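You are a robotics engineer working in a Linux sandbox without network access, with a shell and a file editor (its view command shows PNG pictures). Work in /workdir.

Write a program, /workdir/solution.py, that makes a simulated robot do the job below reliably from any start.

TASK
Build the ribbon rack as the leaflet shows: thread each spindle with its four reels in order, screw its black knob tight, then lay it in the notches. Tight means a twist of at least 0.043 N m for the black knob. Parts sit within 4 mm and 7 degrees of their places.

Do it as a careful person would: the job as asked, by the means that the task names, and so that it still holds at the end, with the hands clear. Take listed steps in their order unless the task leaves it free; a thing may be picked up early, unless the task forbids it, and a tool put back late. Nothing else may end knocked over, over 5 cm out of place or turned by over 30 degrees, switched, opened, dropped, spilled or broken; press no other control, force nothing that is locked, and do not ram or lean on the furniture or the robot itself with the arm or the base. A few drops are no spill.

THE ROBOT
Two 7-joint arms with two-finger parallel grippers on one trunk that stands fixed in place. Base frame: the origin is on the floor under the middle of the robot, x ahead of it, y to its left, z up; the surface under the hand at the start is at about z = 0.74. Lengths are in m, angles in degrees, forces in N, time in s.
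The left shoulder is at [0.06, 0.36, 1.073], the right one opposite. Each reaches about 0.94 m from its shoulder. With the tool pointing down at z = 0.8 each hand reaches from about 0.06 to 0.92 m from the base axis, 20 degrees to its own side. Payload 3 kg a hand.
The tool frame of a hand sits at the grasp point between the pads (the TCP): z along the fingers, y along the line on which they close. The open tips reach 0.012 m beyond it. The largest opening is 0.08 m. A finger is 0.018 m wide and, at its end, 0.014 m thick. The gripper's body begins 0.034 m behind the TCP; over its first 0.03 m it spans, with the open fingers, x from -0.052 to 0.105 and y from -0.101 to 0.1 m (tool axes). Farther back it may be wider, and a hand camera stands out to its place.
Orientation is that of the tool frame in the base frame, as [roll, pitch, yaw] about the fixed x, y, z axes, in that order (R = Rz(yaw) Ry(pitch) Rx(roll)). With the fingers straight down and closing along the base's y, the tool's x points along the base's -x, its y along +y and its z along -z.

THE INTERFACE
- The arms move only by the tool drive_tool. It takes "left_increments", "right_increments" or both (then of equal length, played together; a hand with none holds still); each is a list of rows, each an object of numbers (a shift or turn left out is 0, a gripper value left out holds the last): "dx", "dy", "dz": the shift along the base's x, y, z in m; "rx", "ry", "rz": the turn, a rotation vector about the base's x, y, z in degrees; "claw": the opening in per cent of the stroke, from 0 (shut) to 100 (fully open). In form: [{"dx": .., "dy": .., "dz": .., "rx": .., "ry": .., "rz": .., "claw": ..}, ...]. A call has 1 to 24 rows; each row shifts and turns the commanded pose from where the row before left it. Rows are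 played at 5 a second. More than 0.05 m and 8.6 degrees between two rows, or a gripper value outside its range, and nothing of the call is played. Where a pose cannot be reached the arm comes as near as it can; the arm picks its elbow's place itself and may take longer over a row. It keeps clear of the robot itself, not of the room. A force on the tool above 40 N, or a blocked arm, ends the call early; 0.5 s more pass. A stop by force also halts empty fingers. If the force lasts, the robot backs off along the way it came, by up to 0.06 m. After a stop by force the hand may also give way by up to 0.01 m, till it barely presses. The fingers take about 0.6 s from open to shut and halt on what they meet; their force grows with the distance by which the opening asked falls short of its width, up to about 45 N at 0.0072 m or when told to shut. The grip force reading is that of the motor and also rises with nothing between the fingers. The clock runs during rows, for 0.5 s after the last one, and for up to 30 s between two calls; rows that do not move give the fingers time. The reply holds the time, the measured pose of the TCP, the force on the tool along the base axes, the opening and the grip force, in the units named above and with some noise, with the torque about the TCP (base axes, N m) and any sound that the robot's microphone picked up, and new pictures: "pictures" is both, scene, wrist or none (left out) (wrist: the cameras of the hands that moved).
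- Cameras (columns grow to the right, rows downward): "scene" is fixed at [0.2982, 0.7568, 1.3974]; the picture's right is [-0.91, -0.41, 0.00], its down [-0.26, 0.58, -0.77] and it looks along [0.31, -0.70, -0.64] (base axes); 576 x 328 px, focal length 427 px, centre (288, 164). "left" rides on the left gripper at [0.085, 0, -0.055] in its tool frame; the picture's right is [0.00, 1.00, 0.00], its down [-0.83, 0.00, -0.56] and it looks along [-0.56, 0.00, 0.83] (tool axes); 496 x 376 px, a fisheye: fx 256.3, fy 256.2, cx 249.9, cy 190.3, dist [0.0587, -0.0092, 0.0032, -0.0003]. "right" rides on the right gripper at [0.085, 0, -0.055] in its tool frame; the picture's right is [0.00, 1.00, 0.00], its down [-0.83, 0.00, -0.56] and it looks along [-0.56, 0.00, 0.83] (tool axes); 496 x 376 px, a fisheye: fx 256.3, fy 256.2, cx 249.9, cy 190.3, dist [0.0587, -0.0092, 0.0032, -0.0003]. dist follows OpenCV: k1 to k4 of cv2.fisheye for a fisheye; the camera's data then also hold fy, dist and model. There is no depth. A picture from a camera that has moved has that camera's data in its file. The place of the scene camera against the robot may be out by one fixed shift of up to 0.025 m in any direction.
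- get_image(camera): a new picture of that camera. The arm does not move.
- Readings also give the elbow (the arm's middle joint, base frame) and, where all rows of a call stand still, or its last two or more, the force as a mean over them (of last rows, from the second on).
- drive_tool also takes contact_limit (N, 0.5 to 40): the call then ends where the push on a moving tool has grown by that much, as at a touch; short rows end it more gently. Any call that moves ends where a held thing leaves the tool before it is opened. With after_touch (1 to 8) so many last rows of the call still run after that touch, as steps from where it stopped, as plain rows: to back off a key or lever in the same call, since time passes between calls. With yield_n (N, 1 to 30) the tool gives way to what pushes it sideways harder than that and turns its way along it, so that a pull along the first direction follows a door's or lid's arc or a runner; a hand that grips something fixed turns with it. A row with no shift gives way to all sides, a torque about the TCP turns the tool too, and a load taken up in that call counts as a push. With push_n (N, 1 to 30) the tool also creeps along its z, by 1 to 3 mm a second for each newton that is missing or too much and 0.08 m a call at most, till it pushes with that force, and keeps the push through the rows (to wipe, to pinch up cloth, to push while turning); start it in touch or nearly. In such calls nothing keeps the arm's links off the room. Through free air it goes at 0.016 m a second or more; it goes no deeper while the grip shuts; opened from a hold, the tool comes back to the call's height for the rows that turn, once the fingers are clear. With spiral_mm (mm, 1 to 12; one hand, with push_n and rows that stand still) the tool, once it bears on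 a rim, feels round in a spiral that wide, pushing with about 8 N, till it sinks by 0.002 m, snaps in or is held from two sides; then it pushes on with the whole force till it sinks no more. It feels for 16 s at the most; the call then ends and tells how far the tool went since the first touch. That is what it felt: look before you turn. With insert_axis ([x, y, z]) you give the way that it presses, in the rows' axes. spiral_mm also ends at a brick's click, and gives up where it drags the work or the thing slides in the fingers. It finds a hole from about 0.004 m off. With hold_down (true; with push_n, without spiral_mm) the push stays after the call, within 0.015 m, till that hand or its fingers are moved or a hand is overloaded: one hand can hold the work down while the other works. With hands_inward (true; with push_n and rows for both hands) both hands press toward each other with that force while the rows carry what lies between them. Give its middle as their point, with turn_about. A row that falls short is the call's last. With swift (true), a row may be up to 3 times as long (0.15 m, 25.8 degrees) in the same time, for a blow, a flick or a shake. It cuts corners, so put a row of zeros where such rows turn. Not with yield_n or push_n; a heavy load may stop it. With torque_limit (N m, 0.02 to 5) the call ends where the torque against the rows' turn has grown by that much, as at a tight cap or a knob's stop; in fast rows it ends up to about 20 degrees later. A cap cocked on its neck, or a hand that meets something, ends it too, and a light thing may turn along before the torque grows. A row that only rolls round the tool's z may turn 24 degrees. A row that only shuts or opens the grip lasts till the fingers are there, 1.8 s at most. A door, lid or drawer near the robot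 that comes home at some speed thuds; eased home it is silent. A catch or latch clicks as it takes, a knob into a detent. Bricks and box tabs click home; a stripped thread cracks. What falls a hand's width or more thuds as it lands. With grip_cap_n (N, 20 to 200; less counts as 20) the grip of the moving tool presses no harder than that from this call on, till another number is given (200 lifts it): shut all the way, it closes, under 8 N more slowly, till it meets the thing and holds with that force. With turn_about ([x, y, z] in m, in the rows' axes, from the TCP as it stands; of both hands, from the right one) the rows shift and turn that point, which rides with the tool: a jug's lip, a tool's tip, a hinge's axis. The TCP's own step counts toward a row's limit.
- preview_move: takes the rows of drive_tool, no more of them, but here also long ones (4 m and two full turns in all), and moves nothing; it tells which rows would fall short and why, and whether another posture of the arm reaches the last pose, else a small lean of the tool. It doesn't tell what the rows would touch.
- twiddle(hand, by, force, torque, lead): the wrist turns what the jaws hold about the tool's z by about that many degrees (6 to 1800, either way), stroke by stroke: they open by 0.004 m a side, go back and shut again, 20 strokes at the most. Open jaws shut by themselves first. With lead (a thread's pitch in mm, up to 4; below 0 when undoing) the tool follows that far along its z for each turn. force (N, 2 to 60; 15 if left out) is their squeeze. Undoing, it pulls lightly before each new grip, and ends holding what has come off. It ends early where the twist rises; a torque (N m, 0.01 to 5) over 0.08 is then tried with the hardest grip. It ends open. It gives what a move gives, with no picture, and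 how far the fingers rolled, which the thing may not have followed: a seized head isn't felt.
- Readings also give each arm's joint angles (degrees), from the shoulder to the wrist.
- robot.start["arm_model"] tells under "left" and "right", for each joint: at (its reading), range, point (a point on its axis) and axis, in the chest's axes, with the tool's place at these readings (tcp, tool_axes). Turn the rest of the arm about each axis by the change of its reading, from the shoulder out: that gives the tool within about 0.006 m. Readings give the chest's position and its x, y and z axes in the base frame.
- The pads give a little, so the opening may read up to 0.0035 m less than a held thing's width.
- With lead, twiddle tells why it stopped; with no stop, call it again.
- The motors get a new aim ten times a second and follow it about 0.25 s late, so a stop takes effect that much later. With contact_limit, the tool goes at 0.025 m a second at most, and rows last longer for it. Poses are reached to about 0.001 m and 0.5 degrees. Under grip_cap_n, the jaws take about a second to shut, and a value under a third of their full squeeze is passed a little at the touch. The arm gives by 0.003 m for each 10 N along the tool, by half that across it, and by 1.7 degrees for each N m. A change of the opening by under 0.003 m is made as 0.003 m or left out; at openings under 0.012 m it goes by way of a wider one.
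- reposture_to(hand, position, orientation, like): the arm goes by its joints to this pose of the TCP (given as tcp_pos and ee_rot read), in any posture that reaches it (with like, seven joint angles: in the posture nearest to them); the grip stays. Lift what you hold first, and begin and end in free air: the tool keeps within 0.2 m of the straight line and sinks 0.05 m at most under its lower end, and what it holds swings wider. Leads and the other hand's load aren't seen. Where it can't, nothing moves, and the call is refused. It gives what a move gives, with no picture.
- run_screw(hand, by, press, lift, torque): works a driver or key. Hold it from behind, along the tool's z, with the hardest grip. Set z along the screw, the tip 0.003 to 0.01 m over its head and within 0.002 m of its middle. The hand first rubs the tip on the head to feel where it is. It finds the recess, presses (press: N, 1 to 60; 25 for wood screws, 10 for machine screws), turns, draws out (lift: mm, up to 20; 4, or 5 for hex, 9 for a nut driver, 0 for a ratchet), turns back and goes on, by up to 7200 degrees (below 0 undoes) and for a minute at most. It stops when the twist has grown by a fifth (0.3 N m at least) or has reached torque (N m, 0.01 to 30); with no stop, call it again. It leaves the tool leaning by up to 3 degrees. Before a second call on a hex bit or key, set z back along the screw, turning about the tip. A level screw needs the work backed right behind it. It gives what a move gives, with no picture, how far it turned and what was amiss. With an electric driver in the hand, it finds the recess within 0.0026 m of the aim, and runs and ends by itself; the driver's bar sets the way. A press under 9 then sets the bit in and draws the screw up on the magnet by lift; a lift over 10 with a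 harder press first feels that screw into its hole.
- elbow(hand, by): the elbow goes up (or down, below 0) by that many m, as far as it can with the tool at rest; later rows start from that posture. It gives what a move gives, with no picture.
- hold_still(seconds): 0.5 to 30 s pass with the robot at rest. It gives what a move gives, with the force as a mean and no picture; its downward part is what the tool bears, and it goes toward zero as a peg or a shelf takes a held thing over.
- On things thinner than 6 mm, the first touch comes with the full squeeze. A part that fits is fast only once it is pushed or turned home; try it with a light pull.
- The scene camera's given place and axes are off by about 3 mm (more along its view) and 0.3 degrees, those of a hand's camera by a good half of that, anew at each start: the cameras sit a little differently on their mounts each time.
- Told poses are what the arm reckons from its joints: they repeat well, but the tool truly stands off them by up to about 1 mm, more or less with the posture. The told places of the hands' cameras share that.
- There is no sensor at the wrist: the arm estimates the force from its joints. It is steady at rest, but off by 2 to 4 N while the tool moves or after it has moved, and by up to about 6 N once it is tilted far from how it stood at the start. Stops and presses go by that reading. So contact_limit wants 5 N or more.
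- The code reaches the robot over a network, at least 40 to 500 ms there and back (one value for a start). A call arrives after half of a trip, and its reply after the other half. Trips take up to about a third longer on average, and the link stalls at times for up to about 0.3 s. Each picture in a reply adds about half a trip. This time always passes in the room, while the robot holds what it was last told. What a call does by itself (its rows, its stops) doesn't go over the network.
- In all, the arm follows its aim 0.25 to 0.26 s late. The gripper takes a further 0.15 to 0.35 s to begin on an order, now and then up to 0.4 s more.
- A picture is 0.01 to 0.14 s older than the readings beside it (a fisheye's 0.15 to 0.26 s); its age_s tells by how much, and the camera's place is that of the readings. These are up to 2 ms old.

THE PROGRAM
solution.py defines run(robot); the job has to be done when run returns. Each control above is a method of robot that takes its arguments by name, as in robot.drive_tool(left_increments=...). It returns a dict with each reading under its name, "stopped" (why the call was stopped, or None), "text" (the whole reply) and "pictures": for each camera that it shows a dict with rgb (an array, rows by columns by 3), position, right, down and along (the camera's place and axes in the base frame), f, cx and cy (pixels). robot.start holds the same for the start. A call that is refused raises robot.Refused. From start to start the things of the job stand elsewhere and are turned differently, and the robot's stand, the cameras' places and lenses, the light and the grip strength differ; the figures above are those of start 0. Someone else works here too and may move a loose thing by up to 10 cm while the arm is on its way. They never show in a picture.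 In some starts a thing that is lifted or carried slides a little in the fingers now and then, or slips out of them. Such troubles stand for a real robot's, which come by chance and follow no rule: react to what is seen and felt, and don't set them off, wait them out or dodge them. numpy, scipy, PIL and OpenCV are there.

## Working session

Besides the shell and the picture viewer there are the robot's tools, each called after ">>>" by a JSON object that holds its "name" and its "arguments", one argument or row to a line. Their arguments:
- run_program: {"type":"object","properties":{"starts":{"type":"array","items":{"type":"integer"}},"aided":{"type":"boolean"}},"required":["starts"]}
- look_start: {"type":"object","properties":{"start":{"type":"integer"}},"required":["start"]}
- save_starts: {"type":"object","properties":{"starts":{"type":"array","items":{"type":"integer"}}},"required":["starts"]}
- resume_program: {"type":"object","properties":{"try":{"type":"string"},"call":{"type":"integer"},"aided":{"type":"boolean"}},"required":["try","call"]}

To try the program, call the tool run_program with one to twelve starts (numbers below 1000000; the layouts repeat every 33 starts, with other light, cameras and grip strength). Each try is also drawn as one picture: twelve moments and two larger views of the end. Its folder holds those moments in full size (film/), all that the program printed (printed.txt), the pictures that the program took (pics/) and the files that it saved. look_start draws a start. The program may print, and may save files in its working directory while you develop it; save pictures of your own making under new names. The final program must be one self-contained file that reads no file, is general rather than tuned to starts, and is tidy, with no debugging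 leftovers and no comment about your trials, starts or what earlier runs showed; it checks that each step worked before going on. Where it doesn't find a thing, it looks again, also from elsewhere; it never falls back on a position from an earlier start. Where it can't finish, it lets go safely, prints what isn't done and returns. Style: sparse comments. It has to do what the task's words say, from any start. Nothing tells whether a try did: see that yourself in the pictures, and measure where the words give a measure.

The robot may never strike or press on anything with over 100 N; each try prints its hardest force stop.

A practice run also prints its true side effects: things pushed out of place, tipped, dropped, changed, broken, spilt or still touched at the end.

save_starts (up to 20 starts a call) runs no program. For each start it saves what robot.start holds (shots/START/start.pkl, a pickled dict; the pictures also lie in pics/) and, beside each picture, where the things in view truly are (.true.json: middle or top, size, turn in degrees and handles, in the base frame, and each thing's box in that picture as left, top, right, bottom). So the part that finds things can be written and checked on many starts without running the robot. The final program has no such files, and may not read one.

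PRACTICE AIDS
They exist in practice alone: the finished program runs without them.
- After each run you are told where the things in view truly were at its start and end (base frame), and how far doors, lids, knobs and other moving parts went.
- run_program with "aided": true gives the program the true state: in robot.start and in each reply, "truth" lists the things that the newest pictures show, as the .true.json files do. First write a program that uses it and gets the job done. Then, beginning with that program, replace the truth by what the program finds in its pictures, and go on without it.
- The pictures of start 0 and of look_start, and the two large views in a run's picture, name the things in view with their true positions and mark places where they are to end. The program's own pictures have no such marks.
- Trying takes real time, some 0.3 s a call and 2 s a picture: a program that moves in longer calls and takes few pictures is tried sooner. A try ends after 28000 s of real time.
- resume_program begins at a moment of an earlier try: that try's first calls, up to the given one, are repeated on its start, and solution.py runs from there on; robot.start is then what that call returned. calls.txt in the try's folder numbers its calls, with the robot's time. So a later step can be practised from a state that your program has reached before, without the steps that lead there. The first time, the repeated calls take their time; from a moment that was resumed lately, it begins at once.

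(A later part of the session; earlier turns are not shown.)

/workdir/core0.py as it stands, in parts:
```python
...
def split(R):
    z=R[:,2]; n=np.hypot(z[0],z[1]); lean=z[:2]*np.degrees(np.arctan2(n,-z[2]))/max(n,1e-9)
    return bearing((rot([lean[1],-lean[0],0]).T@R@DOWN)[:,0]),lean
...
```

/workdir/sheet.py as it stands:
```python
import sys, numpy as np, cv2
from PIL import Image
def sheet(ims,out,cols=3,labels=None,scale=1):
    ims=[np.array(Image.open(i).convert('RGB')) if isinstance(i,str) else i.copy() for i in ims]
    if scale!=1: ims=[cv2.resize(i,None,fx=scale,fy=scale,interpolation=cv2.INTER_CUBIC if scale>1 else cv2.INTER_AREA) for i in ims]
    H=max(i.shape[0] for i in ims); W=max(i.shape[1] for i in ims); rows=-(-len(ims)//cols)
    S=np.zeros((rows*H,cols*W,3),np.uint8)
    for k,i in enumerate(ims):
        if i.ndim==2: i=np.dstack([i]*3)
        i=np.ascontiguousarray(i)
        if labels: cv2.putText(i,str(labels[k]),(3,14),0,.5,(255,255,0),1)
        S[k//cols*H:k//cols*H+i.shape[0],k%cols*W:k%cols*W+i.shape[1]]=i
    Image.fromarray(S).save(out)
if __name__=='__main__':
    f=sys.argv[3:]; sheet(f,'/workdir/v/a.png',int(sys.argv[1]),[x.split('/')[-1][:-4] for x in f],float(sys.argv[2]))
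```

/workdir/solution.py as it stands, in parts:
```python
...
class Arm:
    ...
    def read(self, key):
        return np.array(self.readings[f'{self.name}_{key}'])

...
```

>>> {"name": "run_program", "arguments": {
  "starts": [106,107,108,109,110,111,112,113,114,115]
}}

```text
start 106: the program ran to its end; ended at 1532 s after 764 calls; force stops 0; side effects: none; picture: runs/051_start106/film.png
truly, at the start (base frame, m): rack base middle [0.661, 0.198, 0.747], turned 70.0 degrees; notched cheek middle [0.686, 0.416, 0.783], turned -99.0 degrees; notched cheek middle [0.677, 0.362, 0.783], turned -99.0 degrees; wooden spindle middle [0.502, 0.125, 0.807], turned -26.0 degrees; red ribbon reel middle [0.742, -0.026, 0.752], turned 171.0 degrees; orange ribbon reel middle [0.626, -0.054, 0.752], turned -137.0 degrees; yellow ribbon reel middle [0.642, 0.035, 0.752], turned 130.0 degrees; green ribbon reel middle [0.822, 0.055, 0.752], turned 158.0 degrees; wooden spindle middle [0.619, 0.541, 0.807], turned -62.0 degrees; teal ribbon reel middle [0.737, -0.124, 0.752], turned 15.0 degrees; blue ribbon reel middle [0.519, 0.371, 0.752], turned -105.0 degrees; purple ribbon reel middle [0.514, -0.158, 0.752], turned -36.0 degrees; pink ribbon reel middle [0.547, 0.025, 0.752], turned 174.0 degrees; black knob middle [0.519, 0.251, 0.755], turned -30.0 degrees; black knob middle [0.552, 0.531, 0.755], turned 94.0 degrees; cheek block middle [0.681, 0.389, 0.748], turned -99.0 degrees
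truly, at the end (base frame, m): rack base middle [0.661, 0.198, 0.747], turned 70.0 degrees; notched cheek middle [0.64, 0.143, 0.781], turned -110.0 degrees; notched cheek middle [0.682, 0.253, 0.781], turned -110.0 degrees; wooden spindle middle [0.688, 0.175, 0.796], turned -20.0 degrees; red ribbon reel middle [0.679, 0.151, 0.795], turned -21.0 degrees; orange ribbon reel middle [0.688, 0.174, 0.795], turned -20.0 degrees; yellow ribbon reel middle [0.697, 0.199, 0.795], turned 162.0 degrees; green ribbon reel middle [0.706, 0.221, 0.795], turned 160.0 degrees; wooden spindle middle [0.625, 0.199, 0.796], turned -20.0 degrees; teal ribbon reel middle [0.616, 0.175, 0.795], turned 160.0 degrees; blue ribbon reel middle [0.625, 0.2, 0.795], turned -20.0 degrees; purple ribbon reel middle [0.634, 0.223, 0.795], turned 160.0 degrees; pink ribbon reel middle [0.643, 0.245, 0.795], turned -21.0 degrees; black knob middle [0.715, 0.247, 0.796], turned 160.0 degrees; black knob middle [0.652, 0.271, 0.796], turned -21.0 degrees; cheek block middle [0.681, 0.389, 0.748], turned -99.0 degrees
Trouble: the orange reel slipped out.
The rack is built.

start 107: the program ran to its end; ended at 1304 s after 840 calls; force stops 0; side effects: none; picture: runs/051_start107/film.png
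truly, at the start (base frame, m): rack base middle [0.68, 0.09, 0.747], turned -90.0 degrees; notched cheek middle [0.755, 0.302, 0.783], turned -90.0 degrees; notched cheek middle [0.755, 0.248, 0.783], turned -90.0 degrees; wooden spindle middle [0.827, 0.121, 0.807], turned -67.0 degrees; red ribbon reel middle [0.651, -0.125, 0.752], turned -43.0 degrees; orange ribbon reel middle [0.743, -0.09, 0.752], turned 98.0 degrees; yellow ribbon reel middle [0.525, 0.018, 0.752], turned 28.0 degrees; green ribbon reel middle [0.539, 0.134, 0.752], turned -43.0 degrees; wooden spindle middle [0.614, 0.239, 0.807], turned -50.0 degrees; teal ribbon reel middle [0.814, -0.102, 0.752], turned -179.0 degrees; blue ribbon reel middle [0.834, -0.246, 0.752], turned 109.0 degrees; purple ribbon reel middle [0.715, -0.233, 0.752], turned -5.0 degrees; pink ribbon reel middle [0.522, -0.101, 0.752], turned -55.0 degrees; black knob middle [0.615, 0.36, 0.755], turned -72.0 degrees; black knob middle [0.757, 0.375, 0.755], turned -127.0 degrees; cheek block middle [0.755, 0.275, 0.748], turned -90.0 degrees
truly, at the end (base frame, m): rack base middle [0.678, 0.09, 0.747], turned -90.0 degrees; notched cheek middle [0.678, 0.031, 0.781], turned -90.0 degrees; notched cheek middle [0.678, 0.149, 0.781], turned -90.0 degrees; wooden spindle middle [0.644, 0.101, 0.796], turned -179.0 degrees; red ribbon reel middle [0.644, 0.126, 0.795], turned 180.0 degrees; orange ribbon reel middle [0.644, 0.1, 0.795], turned 0.0 degrees; yellow ribbon reel middle [0.644, 0.075, 0.795], turned 0.0 degrees; green ribbon reel middle [0.644, 0.051, 0.795], turned -180.0 degrees; wooden spindle middle [0.712, 0.102, 0.796], turned -180.0 degrees; teal ribbon reel middle [0.712, 0.127, 0.795], turned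 -179.0 degrees; blue ribbon reel middle [0.712, 0.101, 0.795], turned 0.0 degrees; purple ribbon reel middle [0.712, 0.077, 0.795], turned 0.0 degrees; pink ribbon reel middle [0.712, 0.052, 0.795], turned 0.0 degrees; black knob middle [0.644, 0.024, 0.796], turned 0.0 degrees; black knob middle [0.712, 0.025, 0.796], turned -180.0 degrees
Trouble: the front spindle slipped out.
Trouble: the front knob is not where it was.
The rack is built.

start 108: the program ran to its end; ended at 1360 s after 692 calls; force stops 0; side effects: none; picture: runs/051_start108/film.png
truly, at the start (base frame, m): rack base middle [0.73, 0.14, 0.747], turned -90.0 degrees; notched cheek middle [0.796, 0.331, 0.783], turned -94.0 degrees; notched cheek middle [0.792, 0.277, 0.783], turned -94.0 degrees; wooden spindle middle [0.535, 0.157, 0.807], turned 50.0 degrees; red ribbon reel middle [0.731, -0.312, 0.752], turned -80.0 degrees; orange ribbon reel middle [0.6, -0.234, 0.752], turned -43.0 degrees; yellow ribbon reel middle [0.733, -0.027, 0.752], turned 143.0 degrees; green ribbon reel middle [0.642, -0.042, 0.752], turned 162.0 degrees; wooden spindle middle [0.681, 0.415, 0.807], turned -82.0 degrees; teal ribbon reel middle [0.828, -0.038, 0.752], turned -178.0 degrees; blue ribbon reel middle [0.553, 0.034, 0.752], turned -74.0 degrees; purple ribbon reel middle [0.915, -0.134, 0.752], turned -77.0 degrees; pink ribbon reel middle [0.637, -0.14, 0.752], turned -97.0 degrees; black knob middle [0.62, 0.263, 0.755], turned 141.0 degrees; black knob middle [0.687, 0.315, 0.755], turned -141.0 degrees; cheek block middle [0.794, 0.304, 0.748], turned -94.0 degrees
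truly, at the end (base frame, m): rack base middle [0.73, 0.14, 0.747], turned -90.0 degrees; notched cheek middle [0.729, 0.081, 0.781], turned -90.0 degrees; notched cheek middle [0.729, 0.199, 0.781], turned -90.0 degrees; wooden spindle middle [0.695, 0.153, 0.796], turned 0.0 degrees; red ribbon reel middle [0.695, 0.179, 0.795], turned 0.0 degrees; orange ribbon reel middle [0.695, 0.152, 0.795], turned 0.0 degrees; yellow ribbon reel middle [0.695, 0.128, 0.795], turned 180.0 degrees; green ribbon reel middle [0.695, 0.104, 0.795], turned 180.0 degrees; wooden spindle middle [0.763, 0.152, 0.796], turned 180.0 degrees; teal ribbon reel middle [0.763, 0.178, 0.795], turned 179.0 degrees; blue ribbon reel middle [0.763, 0.154, 0.795], turned -1.0 degrees; purple ribbon reel middle [0.763, 0.128, 0.795], turned 0.0 degrees; pink ribbon reel middle [0.763, 0.103, 0.795], turned 180.0 degrees; black knob middle [0.695, 0.076, 0.796], turned 179.0 degrees; black knob middle [0.763, 0.075, 0.796], turned 180.0 degrees
The rack is built.

start 109: the program ran to its end; ended at 1067 s after 697 calls; force stops 0; side effects: none; picture: runs/051_start109/film.png
truly, at the start (base frame, m): rack base middle [0.675, 0.191, 0.747], turned -85.0 degrees; notched cheek middle [0.761, 0.415, 0.783], turned -117.0 degrees; notched cheek middle [0.737, 0.367, 0.783], turned -117.0 degrees; wooden spindle middle [0.834, 0.102, 0.807], turned 32.0 degrees; red ribbon reel middle [0.626, -0.093, 0.752], turned 140.0 degrees; orange ribbon reel middle [0.528, -0.056, 0.752], turned 18.0 degrees; yellow ribbon reel middle [0.758, -0.124, 0.752], turned -156.0 degrees; green ribbon reel middle [0.535, 0.13, 0.752], turned -156.0 degrees; wooden spindle middle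 [0.518, 0.246, 0.807], turned 2.0 degrees; teal ribbon reel middle [0.813, -0.019, 0.752], turned 8.0 degrees; blue ribbon reel middle [0.585, -0.221, 0.752], turned 31.0 degrees; purple ribbon reel middle [0.727, 0.011, 0.752], turned -112.0 degrees; pink ribbon reel middle [0.623, 0.05, 0.752], turned -69.0 degrees; black knob middle [0.578, 0.429, 0.755], turned 12.0 degrees; black knob middle [0.637, 0.379, 0.755], turned 135.0 degrees; cheek block middle [0.749, 0.391, 0.748], turned -117.0 degrees
truly, at the end (base frame, m): rack base middle [0.675, 0.191, 0.747], turned -85.0 degrees; notched cheek middle [0.68, 0.132, 0.781], turned -85.0 degrees; notched cheek middle [0.67, 0.25, 0.781], turned -85.0 degrees; wooden spindle middle [0.64, 0.2, 0.796], turned 5.0 degrees; red ribbon reel middle [0.638, 0.226, 0.795], turned 5.0 degrees; orange ribbon reel middle [0.64, 0.199, 0.795], turned 5.0 degrees; yellow ribbon reel middle [0.642, 0.175, 0.795], turned 5.0 degrees; green ribbon reel middle [0.644, 0.151, 0.795], turned -175.0 degrees; wooden spindle middle [0.708, 0.206, 0.796], turned 5.0 degrees; teal ribbon reel middle [0.706, 0.231, 0.795], turned 5.0 degrees; blue ribbon reel middle [0.708, 0.205, 0.795], turned 5.0 degrees; purple ribbon reel middle [0.71, 0.181, 0.795], turned -175.0 degrees; pink ribbon reel middle [0.712, 0.157, 0.795], turned -175.0 degrees; black knob middle [0.646, 0.124, 0.796], turned 5.0 degrees; black knob middle [0.714, 0.129, 0.796], turned -175.0 degrees; cheek block middle [0.749, 0.391, 0.748], turned -117.0 degrees
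The rack is built.

start 110: the program ran to its end; ended at 1307 s after 679 calls; force stops 0; side effects: none; picture: runs/051_start110/film.png
truly, at the start (base frame, m): rack base middle [0.698, 0.11, 0.747], turned -89.0 degrees; notched cheek middle [0.768, 0.296, 0.783], turned -90.0 degrees; notched cheek middle [0.769, 0.242, 0.783], turned -90.0 degrees; wooden spindle middle [0.71, 0.382, 0.807], turned -81.0 degrees; red ribbon reel middle [0.792, -0.059, 0.752], turned -94.0 degrees; orange ribbon reel middle [0.527, -0.165, 0.752], turned -146.0 degrees; yellow ribbon reel middle [0.748, -0.143, 0.752], turned 40.0 degrees; green ribbon reel middle [0.564, -0.078, 0.752], turned 16.0 degrees; wooden spindle middle [0.549, 0.025, 0.807], turned -8.0 degrees; teal ribbon reel middle [0.6, -0.336, 0.752], turned 7.0 degrees; blue ribbon reel middle [0.614, 0.291, 0.752], turned -64.0 degrees; purple ribbon reel middle [0.758, -0.243, 0.752], turned 48.0 degrees; pink ribbon reel middle [0.846, 0.058, 0.752], turned -68.0 degrees; black knob middle [0.708, -0.055, 0.755], turned -158.0 degrees; black knob middle [0.571, 0.171, 0.755], turned -101.0 degrees; cheek block middle [0.768, 0.269, 0.748], turned -90.0 degrees
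truly, at the end (base frame, m): rack base middle [0.698, 0.11, 0.747], turned -89.0 degrees; notched cheek middle [0.699, 0.051, 0.781], turned -89.0 degrees; notched cheek middle [0.697, 0.169, 0.781], turned -89.0 degrees; wooden spindle middle [0.732, 0.123, 0.796], turned -179.0 degrees; red ribbon reel middle [0.663, 0.147, 0.795], turned -179.0 degrees; orange ribbon reel middle [0.664, 0.12, 0.795], turned -179.0 degrees; yellow ribbon reel middle [0.664, 0.096, 0.795], turned 1.0 degrees; green ribbon reel middle [0.665, 0.072, 0.795], turned 1.0 degrees; wooden spindle middle [0.664, 0.121, 0.796], turned 1.0 degrees; teal ribbon reel middle [0.732, 0.148, 0.795], turned 1.0 degrees; blue ribbon reel middle [0.732, 0.122, 0.795], turned -179.0 degrees; purple ribbon reel middle [0.732, 0.097, 0.795], turned 1.0 degrees; pink ribbon reel middle [0.733, 0.073, 0.795], turned 1.0 degrees; black knob middle [0.733, 0.046, 0.796], turned -179.0 degrees; black knob middle [0.665, 0.044, 0.796], turned -179.0 degrees
The rack is built.

start 111: the program ran to its end; ended at 1021 s after 681 calls; force stops 1, the hardest at 40 N; side effects: none; picture: runs/051_start111/film.png
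truly, at the start (base frame, m): rack base middle [0.683, 0.098, 0.747], turned -95.0 degrees; notched cheek middle [0.731, 0.296, 0.783], turned -104.0 degrees; notched cheek middle [0.718, 0.243, 0.783], turned -104.0 degrees; wooden spindle middle [0.832, 0.073, 0.807], turned -123.0 degrees; red ribbon reel middle [0.792, -0.185, 0.752], turned 53.0 degrees; orange ribbon reel middle [0.529, -0.35, 0.752], turned -1.0 degrees; yellow ribbon reel middle [0.62, -0.062, 0.752], turned 137.0 degrees; green ribbon reel middle [0.786, -0.076, 0.752], turned 58.0 degrees; wooden spindle middle [0.571, 0.476, 0.807], turned -122.0 degrees; teal ribbon reel middle [0.674, -0.218, 0.752], turned -168.0 degrees; blue ribbon reel middle [0.547, -0.191, 0.752], turned 105.0 degrees; purple ribbon reel middle [0.624, -0.318, 0.752], turned 112.0 degrees; pink ribbon reel middle [0.526, 0.138, 0.752], turned -2.0 degrees; black knob middle [0.539, -0.002, 0.755], turned 28.0 degrees; black knob middle [0.831, 0.177, 0.755], turned 87.0 degrees; cheek block middle [0.725, 0.27, 0.748], turned -104.0 degrees
truly, at the end (base frame, m): rack base middle [0.683, 0.098, 0.747], turned -95.0 degrees; notched cheek middle [0.678, 0.039, 0.781], turned -95.0 degrees; notched cheek middle [0.688, 0.157, 0.781], turned -95.0 degrees; wooden spindle middle [0.651, 0.114, 0.796], turned 175.0 degrees; red ribbon reel middle [0.653, 0.139, 0.795], turned -4.0 degrees; orange ribbon reel middle [0.651, 0.115, 0.795], turned -4.0 degrees; yellow ribbon reel middle [0.649, 0.089, 0.795], turned 174.0 degrees; green ribbon reel middle [0.647, 0.064, 0.795], turned -4.0 degrees; wooden spindle middle [0.718, 0.108, 0.796], turned 175.0 degrees; teal ribbon reel middle [0.72, 0.133, 0.795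], turned 175.0 degrees; blue ribbon reel middle [0.718, 0.107, 0.795], turned -5.0 degrees; purple ribbon reel middle [0.716, 0.083, 0.795], turned -5.0 degrees; pink ribbon reel middle [0.714, 0.059, 0.795], turned -5.0 degrees; black knob middle [0.645, 0.037, 0.796], turned -4.0 degrees; black knob middle [0.712, 0.031, 0.796], turned -5.0 degrees
The rack is built.

start 112: the program ran to its end; ended at 1593 s after 958 calls; force stops 0; side effects: none; picture: runs/051_start112/film.png
truly, at the start (base frame, m): rack base middle [0.659, 0.104, 0.747], turned 85.0 degrees; notched cheek middle [0.695, 0.323, 0.783], turned -96.0 degrees; notched cheek middle [0.69, 0.269, 0.783], turned -96.0 degrees; wooden spindle middle [0.569, 0.428, 0.807], turned -53.0 degrees; red ribbon reel middle [0.614, -0.058, 0.752], turned -73.0 degrees; orange ribbon reel middle [0.56, -0.174, 0.752], turned 20.0 degrees; yellow ribbon reel middle [0.695, -0.158, 0.752], turned -148.0 degrees; green ribbon reel middle [0.502, 0.244, 0.752], turned -177.0 degrees; wooden spindle middle [0.505, 0.503, 0.807], turned 161.0 degrees; teal ribbon reel middle [0.831, -0.189, 0.752], turned -111.0 degrees; blue ribbon reel middle [0.698, -0.071, 0.752], turned 69.0 degrees; purple ribbon reel middle [0.816, -0.064, 0.752], turned -51.0 degrees; pink ribbon reel middle [0.825, 0.102, 0.752], turned 126.0 degrees; black knob middle [0.503, 0.162, 0.755], turned -88.0 degrees; black knob middle [0.821, 0.324, 0.755], turned -34.0 degrees; cheek block middle [0.692, 0.296, 0.748], turned -96.0 degrees
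truly, at the end (base frame, m): rack base middle [0.66, 0.104, 0.747], turned 85.0 degrees; notched cheek middle [0.655, 0.046, 0.781], turned -95.0 degrees; notched cheek middle [0.665, 0.163, 0.781], turned -94.0 degrees; wooden spindle middle [0.693, 0.089, 0.796], turned 175.0 degrees; red ribbon reel middle [0.691, 0.063, 0.795], turned 175.0 degrees; orange ribbon reel middle [0.693, 0.09, 0.795], turned -5.0 degrees; yellow ribbon reel middle [0.695, 0.114, 0.795], turned 175.0 degrees; green ribbon reel middle [0.697, 0.138, 0.795], turned -5.0 degrees; wooden spindle middle [0.625, 0.094, 0.796], turned -5.0 degrees; teal ribbon reel middle [0.623, 0.069, 0.795], turned 176.0 degrees; blue ribbon reel middle [0.625, 0.093, 0.795], turned -4.0 degrees; purple ribbon reel middle [0.627, 0.117, 0.795], turned -5.0 degrees; pink ribbon reel middle [0.629, 0.143, 0.795], turned 176.0 degrees; black knob middle [0.699, 0.165, 0.796], turned 175.0 degrees; black knob middle [0.631, 0.171, 0.796], turned -4.0 degrees
Trouble: the red reel slipped out.
Trouble: the back spindle slipped out.
Trouble: the back spindle slipped out.
Trouble: the back spindle slipped out.
The rack is built.

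start 113: the program ran to its end; ended at 1338 s after 667 calls; force stops 0; side effects: none; picture: runs/051_start113/film.png
truly, at the start (base frame, m): rack base middle [0.662, 0.21, 0.747], turned -80.0 degrees; notched cheek middle [0.75, 0.453, 0.783], turned -85.0 degrees; notched cheek middle [0.754, 0.399, 0.783], turned -85.0 degrees; wooden spindle middle [0.798, 0.24, 0.807], turned 32.0 degrees; red ribbon reel middle [0.632, -0.049, 0.752], turned 164.0 degrees; orange ribbon reel middle [0.715, -0.036, 0.752], turned -20.0 degrees; yellow ribbon reel middle [0.731, -0.169, 0.752], turned -84.0 degrees; green ribbon reel middle [0.567, 0.032, 0.752], turned -129.0 degrees; wooden spindle middle [0.55, 0.438, 0.807], turned 163.0 degrees; teal ribbon reel middle [0.522, -0.137, 0.752], turned 149.0 degrees; blue ribbon reel middle [0.507, 0.26, 0.752], turned -46.0 degrees; purple ribbon reel middle [0.633, -0.138, 0.752], turned 104.0 degrees; pink ribbon reel middle [0.518, 0.169, 0.752], turned -162.0 degrees; black knob middle [0.546, -0.04, 0.755], turned -93.0 degrees; black knob middle [0.649, 0.387, 0.755], turned 175.0 degrees; cheek block middle [0.752, 0.426, 0.748], turned -85.0 degrees
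truly, at the end (base frame, m): rack base middle [0.662, 0.21, 0.747], turned -80.0 degrees; notched cheek middle [0.652, 0.267, 0.781], turned -80.0 degrees; notched cheek middle [0.673, 0.151, 0.781], turned -80.0 degrees; wooden spindle middle [0.627, 0.215, 0.796], turned 11.0 degrees; red ribbon reel middle [0.622, 0.24, 0.795], turned -169.0 degrees; orange ribbon reel middle [0.627, 0.214, 0.795], turned 10.0 degrees; yellow ribbon reel middle [0.631, 0.19, 0.795], turned -169.0 degrees; green ribbon reel middle [0.636, 0.166, 0.795], turned -169.0 degrees; wooden spindle middle [0.693, 0.228, 0.796], turned 10.0 degrees; teal ribbon reel middle [0.688, 0.253, 0.795], turned -170.0 degrees; blue ribbon reel middle [0.693, 0.227, 0.795], turned -170.0 degrees; purple ribbon reel middle [0.698, 0.203, 0.795], turned 10.0 degrees; pink ribbon reel middle [0.702, 0.179, 0.795], turned 10.0 degrees; black knob middle [0.641, 0.139, 0.796], turned 11.0 degrees; black knob middle [0.707, 0.152, 0.796], turned -170.0 degrees; cheek block middle [0.752, 0.427, 0.748], turned -85.0 degrees
The rack is built.

start 114: the program ran to its end; ended at 1196 s after 777 calls; force stops 0; side effects: none; picture: runs/051_start114/film.png
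truly, at the start (base frame, m): rack base middle [0.67, 0.065, 0.747], turned -95.0 degrees; notched cheek middle [0.75, 0.263, 0.783], turned -91.0 degrees; notched cheek middle [0.748, 0.209, 0.783], turned -91.0 degrees; wooden spindle middle [0.623, 0.2, 0.807], turned -93.0 degrees; red ribbon reel middle [0.54, -0.182, 0.752], turned 85.0 degrees; orange ribbon reel middle [0.565, -0.295, 0.752], turned -104.0 degrees; yellow ribbon reel middle [0.688, -0.25, 0.752], turned 96.0 degrees; green ribbon reel middle [0.776, -0.123, 0.752], turned -9.0 degrees; wooden spindle middle [0.822, 0.102, 0.807], turned -125.0 degrees; teal ribbon reel middle [0.808, -0.245, 0.752], turned 111.0 degrees; blue ribbon reel middle [0.525, 0.108, 0.752], turned 75.0 degrees; purple ribbon reel middle [0.522, -0.085, 0.752], turned 70.0 degrees; pink ribbon reel middle [0.647, -0.116, 0.752], turned -93.0 degrees; black knob middle [0.532, 0.184, 0.755], turned -15.0 degrees; black knob middle [0.665, 0.342, 0.755], turned -95.0 degrees; cheek block middle [0.749, 0.236, 0.748], turned -91.0 degrees
truly, at the end (base frame, m): rack base middle [0.67, 0.065, 0.747], turned -95.0 degrees; notched cheek middle [0.665, 0.006, 0.781], turned -95.0 degrees; notched cheek middle [0.676, 0.124, 0.781], turned -96.0 degrees; wooden spindle middle [0.705, 0.074, 0.796], turned 174.0 degrees; red ribbon reel middle [0.64, 0.105, 0.795], turned 175.0 degrees; orange ribbon reel middle [0.638, 0.079, 0.795], turned -5.0 degrees; yellow ribbon reel middle [0.636, 0.055, 0.795], turned -5.0 degrees; green ribbon reel middle [0.634, 0.03, 0.795], turned -5.0 degrees; wooden spindle middle [0.638, 0.08, 0.796], turned 175.0 degrees; teal ribbon reel middle [0.707, 0.1, 0.795], turned 175.0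 degrees; blue ribbon reel middle [0.705, 0.073, 0.795], turned -5.0 degrees; purple ribbon reel middle [0.703, 0.049, 0.795], turned 175.0 degrees; pink ribbon reel middle [0.701, 0.025, 0.795], turned -5.0 degrees; black knob middle [0.698, -0.002, 0.796], turned 175.0 degrees; black knob middle [0.631, 0.003, 0.796], turned -5.0 degrees
Trouble: the teal reel is not where it was.
The rack is built.

start 115: the program ran to its end; ended at 1200 s after 752 calls; force stops 0; side effects: none; picture: runs/051_start115/film.png
truly, at the start (base frame, m): rack base middle [0.689, 0.118, 0.747], turned -69.0 degrees; notched cheek middle [0.838, 0.337, 0.783], turned -100.0 degrees; notched cheek middle [0.829, 0.284, 0.783], turned -100.0 degrees; wooden spindle middle [0.595, 0.27, 0.807], turned 10.0 degrees; red ribbon reel middle [0.741, -0.304, 0.752], turned -142.0 degrees; orange ribbon reel middle [0.591, -0.126, 0.752], turned 29.0 degrees; yellow ribbon reel middle [0.533, 0.027, 0.752], turned 92.0 degrees; green ribbon reel middle [0.849, 0.025, 0.752], turned 89.0 degrees; wooden spindle middle [0.535, 0.15, 0.807], turned -158.0 degrees; teal ribbon reel middle [0.68, -0.158, 0.752], turned 168.0 degrees; blue ribbon reel middle [0.716, -0.063, 0.752], turned -57.0 degrees; purple ribbon reel middle [0.847, -0.127, 0.752], turned -85.0 degrees; pink ribbon reel middle [0.568, -0.256, 0.752], turned -93.0 degrees; black knob middle [0.567, 0.351, 0.755], turned -106.0 degrees; black knob middle [0.661, 0.33, 0.755], turned 106.0 degrees; cheek block middle [0.833, 0.31, 0.748], turned -100.0 degrees
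truly, at the end (base frame, m): rack base middle [0.689, 0.118, 0.747], turned -69.0 degrees; notched cheek middle [0.669, 0.174, 0.781], turned 110.0 degrees; notched cheek middle [0.71, 0.063, 0.781], turned -69.0 degrees; wooden spindle middle [0.717, 0.142, 0.796], turned 20.0 degrees; red ribbon reel middle [0.644, 0.142, 0.795], turned -160.0 degrees; orange ribbon reel middle [0.653, 0.117, 0.795], turned 18.0 degrees; yellow ribbon reel middle [0.662, 0.094, 0.795], turned 20.0 degrees; green ribbon reel middle [0.67, 0.071, 0.795], turned -160.0 degrees; wooden spindle middle [0.653, 0.118, 0.796], turned -160.0 degrees; teal ribbon reel middle [0.708, 0.166, 0.795], turned -160.0 degrees; blue ribbon reel middle [0.718, 0.141, 0.795], turned -160.0 degrees; purple ribbon reel middle [0.726, 0.118, 0.795], turned -160.0 degrees; pink ribbon reel middle [0.734, 0.096, 0.795], turned -160.0 degrees; black knob middle [0.68, 0.046, 0.796], turned -160.0 degrees; black knob middle [0.744, 0.07, 0.796], turned -160.0 degrees
Trouble: the teal reel is not where it was.
The rack is built.
```

```bash
cd /workdir; for s in 106 107 108 109 110 111 112 113 114 115; do echo "$s: $(cat runs/051_start$s/printed.txt | tr '\n' ' ' | cut -c1-600)"; done; cat rep.py
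```

```text
106: Trouble: the orange reel slipped out. The rack is built. 
107: Trouble: the front spindle slipped out. Trouble: the front knob is not where it was. The rack is built. 
108: The rack is built. 
109: The rack is built. 
110: The rack is built. 
111: The rack is built. 
112: Trouble: the red reel slipped out. Trouble: the back spindle slipped out. Trouble: the back spindle slipped out. Trouble: the back spindle slipped out. The rack is built. 
113: The rack is built. 
114: Trouble: the teal reel is not where it was. The rack is built. 
115: Trouble: the teal reel is not where it was. The rack is built. 
import sys,re,glob,pickle,numpy as np
# compact report of a run: rep.py NNN [start...]
ORDER='red orange yellow green teal blue purple pink'.split()
def check(truth):
    b=[t for t in truth if 'base' in t['name']]
    if not b: return 'no base'
    b=b[0]; a=np.radians(b['yaw']); R=np.array([[np.cos(a),np.sin(a),0],[-np.sin(a),np.cos(a),0],[0,0,1]]); out={}
    for t in truth:
        p=R@(np.array(t['centre'])-[*b['centre'][:2],0])*1e3; w=t['name'].split()
        if w[-1]=='reel': i=ORDER.index(w[0]); g=[(-36+24*(i%4),-34 if i<4 else 34,795.5)]
        elif w[-1]=='cheek': g=[(s*59,0,781) for s in(1,-1)]
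        elif w[-1]=='knob': g=[(65.5,s*34,795.5) for s in(1,-1)]
        elif w[-1]=='spindle': g=[(-12,s*34,795.5) for s in(1,-1)]
        else: continue
        out.setdefault(w[-1],[]).append(min((p-x for x in np.array(g)),key=np.linalg.norm))
    return ' '.join(f'{k}x{len(v)} {np.array(v)[np.abs(v).argmax(0),range(3)].round(1)}' for k,v in out.items())
if __name__=='__main__':
  for d in sorted(glob.glob(f'/workdir/runs/{sys.argv[1]}_start*'),key=lambda d:int(d.split('start')[1])):
    if sys.argv[2:] and d.split('start')[1] not in sys.argv[2:]: continue
    try: Ls=[l.rstrip() for l in open(d+'/printed.txt') if l.strip()]
    except FileNotFoundError: continue
    print('==',d.split('/')[-1]); rel=[]; n=0
    for i,l in enumerate(Ls):
        q=re.search(r' q (\d\.\d\d)',l); e=re.search(r'err \[(.*)\]',l); m=re.search(r'moved \[(.*?)\]',l); dz=re.search(r'dz (\S+)',l)
        s=re.search(r'stroke .*\] (\S+) spindle (\S+) j7',l)
        if s: rel.append(float(s.group(1))-float(s.group(2)))
        if 'pick spindle' in l and len(rel)>3: print('  turns',(-np.diff(rel)+20)%360//1-20); rel=[]
        big=lambda x,t: x and np.abs(np.array(x.group(1).split(),float)).max()>t
        odd=(q and float(q.group(1))<.53 and 'False' not in l) or big(e,2.6) or big(m,4.9) or (dz and abs(float(dz.group(1)))>2.2)
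        if odd or not l.lstrip().startswith(('[','#')) or 'heard' in l or 'stopped' in l or ' search ' in l:
            n+=1
            if n<22 or i>len(Ls)-4: print(re.sub(r' +',' ',l.strip())[:170])
    try: print('  end',check(pickle.load(open(d+'/log.pkl','rb'))[-1]['truth'] or []))
    except FileNotFoundError: pass
```

```bash
cd /workdir && ls runs/051_start112 runs/051_start112/film | head -30; cat > chk51.py <<'E'
import numpy as np
# true end positions (mm) as told after run 051: base x,y,yaw | cheeks | spindles | reels in leaflet order | knobs
D={106:"661 198 70|640 143 682 253|688 175 625 199|679 151 688 174 697 199 706 221 616 175 625 200 634 223 643 245|715 247 652 271",
107:"678 90 -90|678 31 678 149|644 101 712 102|644 126 644 100 644 75 644 51 712 127 712 101 712 77 712 52|644 24 712 25",
108:"730 140 -90|729 81 729 199|695 153 763 152|695 179 695 152 695 128 695 104 763 178 763 154 763 128 763 103|695 76 763 75",
109:"675 191 -85|680 132 670 250|640 200 708 206|638 226 640 199 642 175 644 151 706 231 708 205 710 181 712 157|646 124 714 129",
110:"698 110 -89|699 51 697 169|732 123 664 121|663 147 664 120 664 96 665 72 732 148 732 122 732 97 733 73|733 46 665 44",
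111:"683 98 -95|678 39 688 157|651 114 718 108|653 139 651 115 649 89 647 64 720 133 718 107 716 83 714 59|645 37 712 31",
112:"660 104 85|655 46 665 163|693 89 625 94|691 63 693 90 695 114 697 138 623 69 625 93 627 117 629 143|699 165 631 171",
113:"662 210 -80|652 267 673 151|627 215 693 228|622 240 627 214 631 190 636 166 688 253 693 227 698 203 702 179|641 139 707 152",
114:"670 65 -95|665 6 676 124|705 74 638 80|640 105 638 79 636 55 634 30 707 100 705 73 703 49 701 25|698 -2 631 3",
115:"689 118 -69|669 174 710 63|717 142 653 118|644 142 653 117 662 94 670 71 708 166 718 141 726 118 734 96|680 46 744 70"}
for s,d in D.items():
    b,*G=[np.array(x.split(),float) for x in d.split('|')]; a=np.radians(b[2]); R=np.array([[np.cos(a),np.sin(a)],[-np.sin(a),np.cos(a)]])
    c,sp,r,k=[(g.reshape(-1,2)-b[:2])@R.T for g in G]; n=np.linalg.norm
    near=lambda P,Q:max(min(n(p-q) for q in np.array(Q)) for p in P)
    tilt=max(abs(np.degrees(np.arctan2(*(min(k,key=lambda q:abs(q[1]-p[1]))-p)[::-1]))) for p in sp)
    print(s,'cheeks %.1f spindles %.1f reels %.1f knobs %.1f mm; axis %.1f deg; knob-spindle'%(near(c,[(59,0),(-59,0)]),near(sp,[(-12,34),(-12,-34)]),
      max(n(r[i]-(-36+24*(i%4),-34 if i<4 else 34)) for i in range(8)),near(k,[(65.5,34),(65.5,-34)]),tilt),[round(min(n(q-p) for q in k),1) for p in sp])
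E
python3 chk51.py; python3 - <<'E'
import cv2,glob,numpy as np
from sheet import sheet
ims=[];lab=[]
for s in range(106,116):
    f=sorted(glob.glob(f'/workdir/runs/051_start{s}/pics/*.png'))[-2]; ims.append(cv2.imread(f)[...,::-1].copy()); lab.append(str(s))
sheet(ims,'/workdir/v/a.png',4,lab)
E
```

```text
runs/051_start112:
calls.txt
film
film.png
pics
printed.txt
solution.py

runs/051_start112/film:
00_0s.png
01_39s.png
02_107s.png
03_152s.png
04_247s.png
05_369s.png
06_574s.png
07_791s.png
08_982s.png
09_1150s.png
10_1418s.png
11_1593s.png
106 cheeks 0.9 spindles 0.9 reels 2.3 knobs 1.0 mm; axis 0.6 deg; knob-spindle [np.float64(76.9), np.float64(76.9)]
107 cheeks 0.0 spindles 1.0 reels 3.0 knobs 0.5 mm; axis 0.0 deg; knob-spindle [np.float64(77.0), np.float64(77.0)]
108 cheeks 1.0 spindles 1.4 reels 3.2 knobs 1.8 mm; axis 0.0 deg; knob-spindle [np.float64(77.0), np.float64(77.0)]
109 cheeks 0.3 spindles 0.2 reels 2.1 knobs 1.5 mm; axis 0.5 deg; knob-spindle [np.float64(76.2), np.float64(77.2)]
110 cheeks 0.0 spindles 0.5 reels 1.6 knobs 0.9 mm; axis 0.3 deg; knob-spindle [np.float64(77.0), np.float64(77.0)]
111 cheeks 0.3 spindles 1.4 reels 2.3 knobs 2.0 mm; axis 0.5 deg; knob-spindle [np.float64(77.2), np.float64(77.2)]
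112 cheeks 0.8 spindles 1.0 reels 2.2 knobs 1.5 mm; axis 0.5 deg; knob-spindle [np.float64(76.2), np.float64(77.2)]
113 cheeks 1.2 spindles 1.1 reels 2.9 knobs 1.3 mm; axis 0.4 deg; knob-spindle [np.float64(77.3), np.float64(77.3)]
114 cheeks 0.9 spindles 0.8 reels 2.3 knobs 1.2 mm; axis 0.3 deg; knob-spindle [np.float64(76.3), np.float64(77.3)]
115 cheeks 1.5 spindles 1.0 reels 2.6 knobs 1.5 mm; axis 0.4 deg; knob-spindle [np.float64(76.9), np.float64(76.9)]
```

View /workdir/v/a.png

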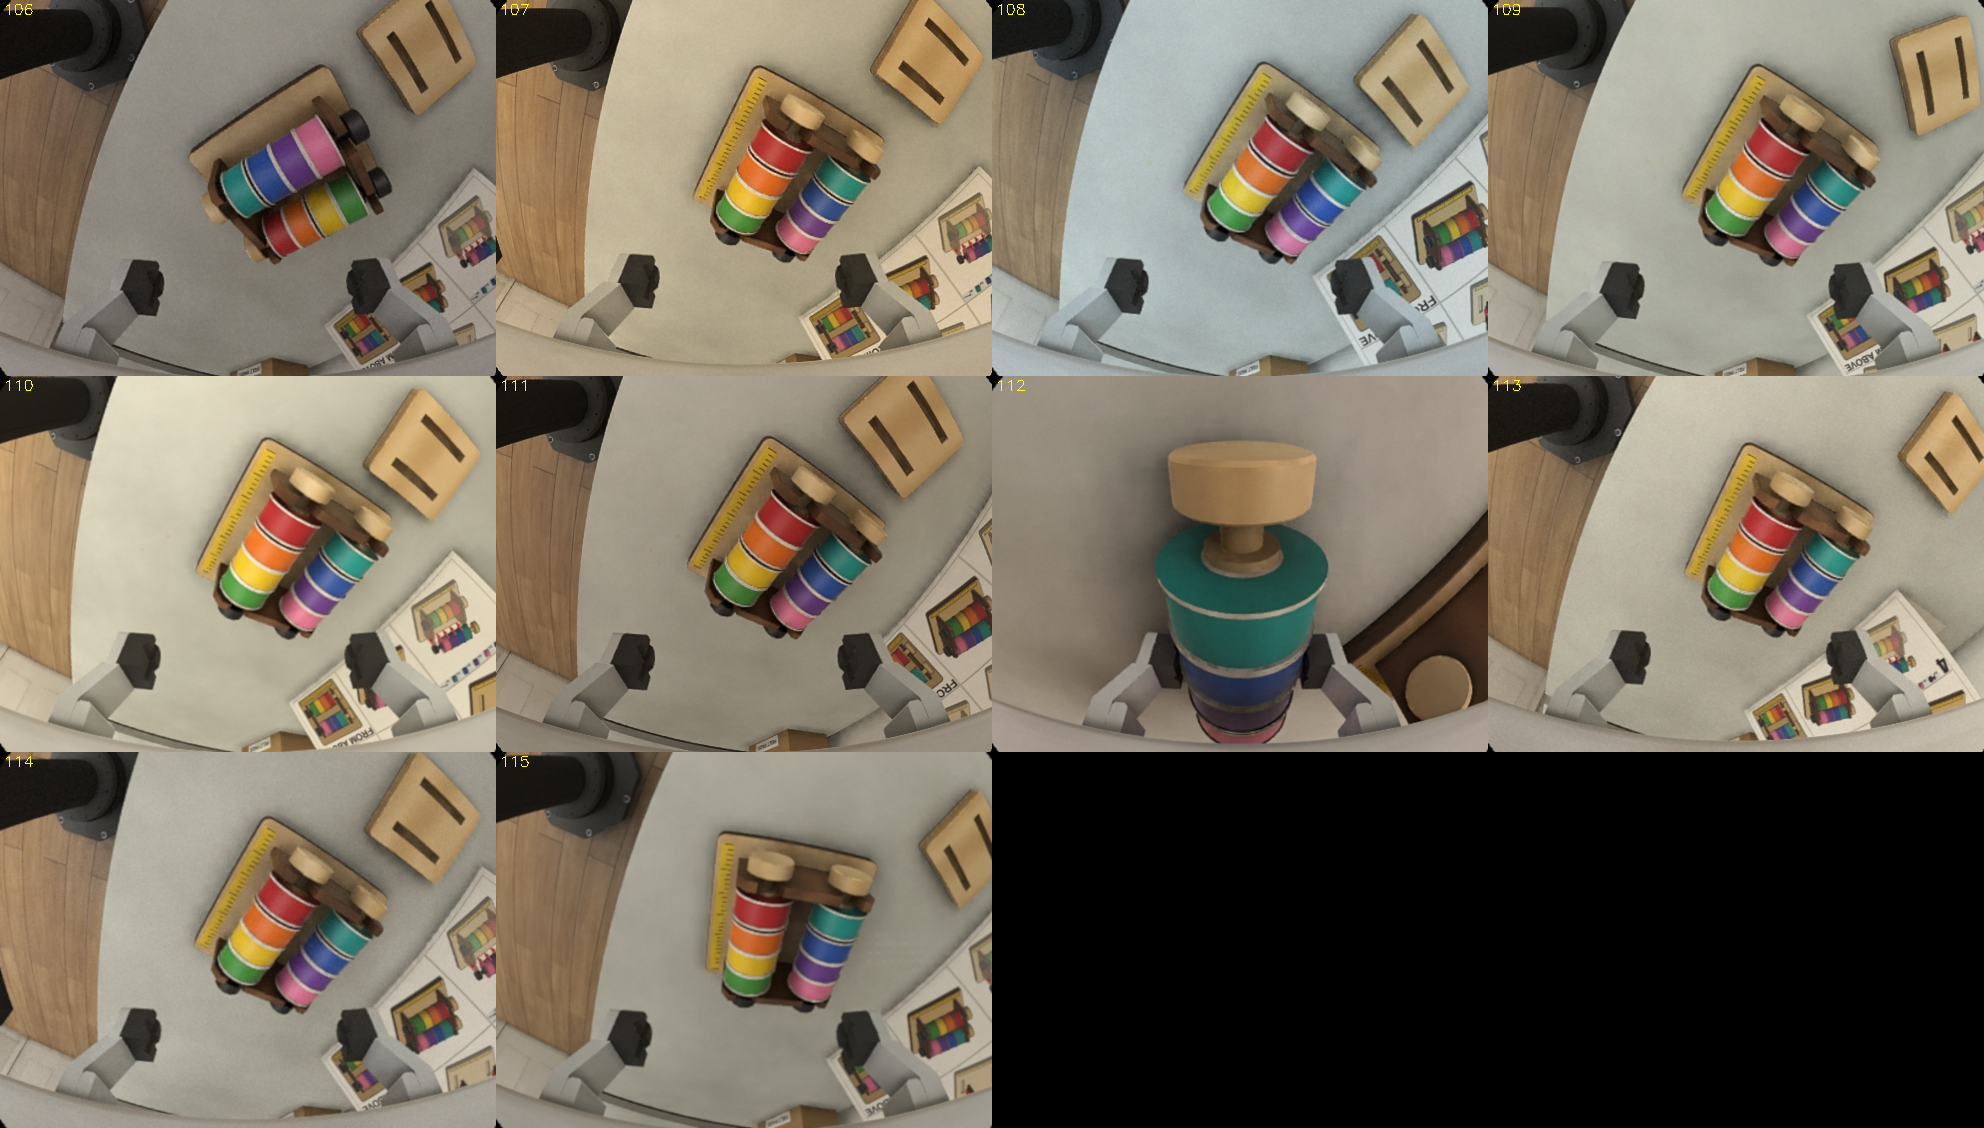

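View /workdir/runs/051_start112/film.png

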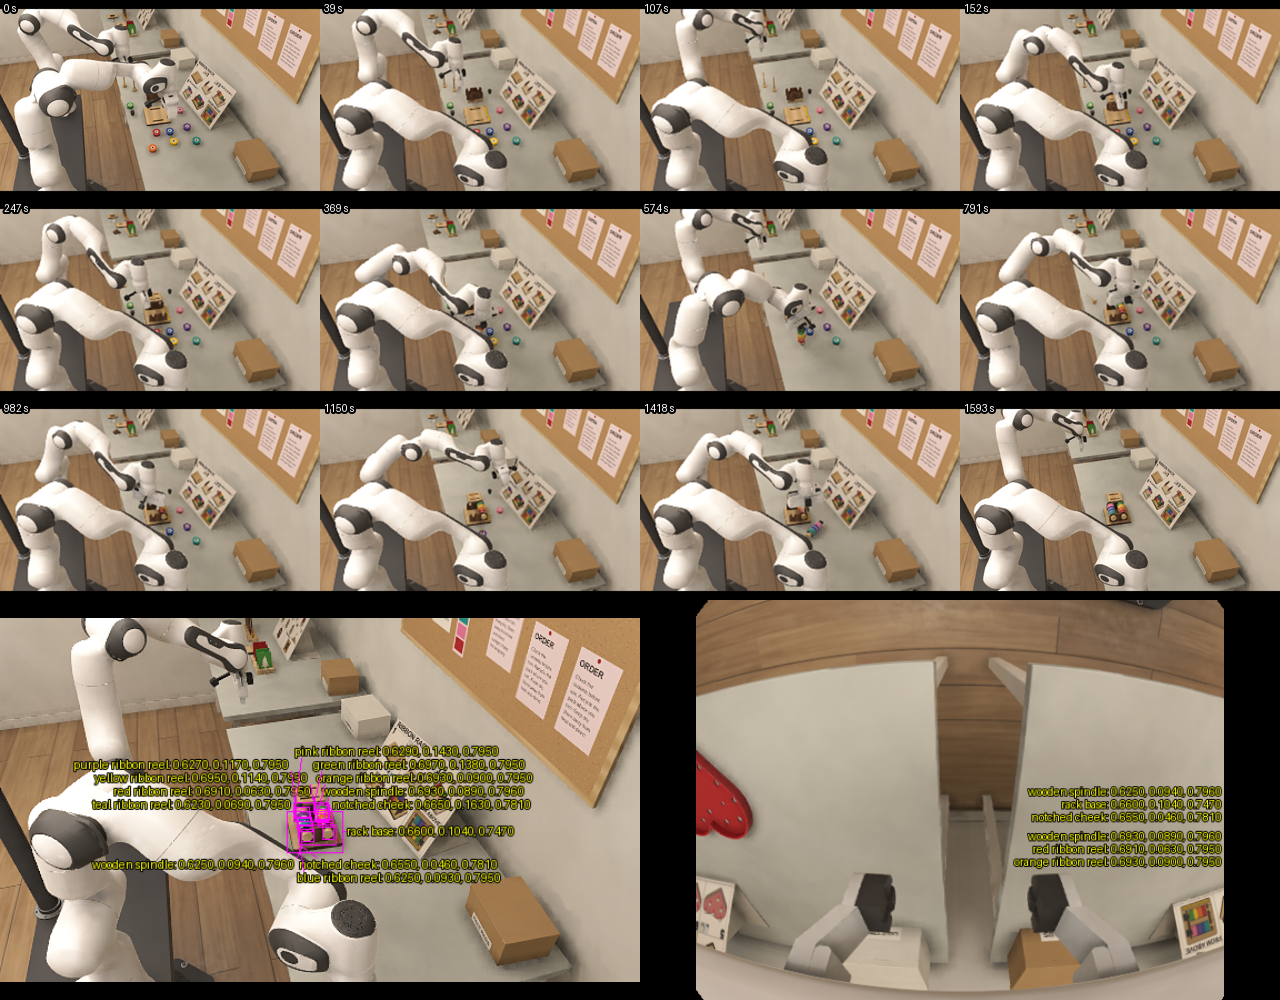

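```bash
cd /workdir && md5sum solution.py final_051.py && python3 -c "import ast;ast.parse(open('solution.py').read());print('ok')" && wc -l solution.py
```

```text
83f570ee684cb8cd9500b11a08c22bb0  solution.py
83f570ee684cb8cd9500b11a08c22bb0  final_051.py
ok
1544 solution.py
```

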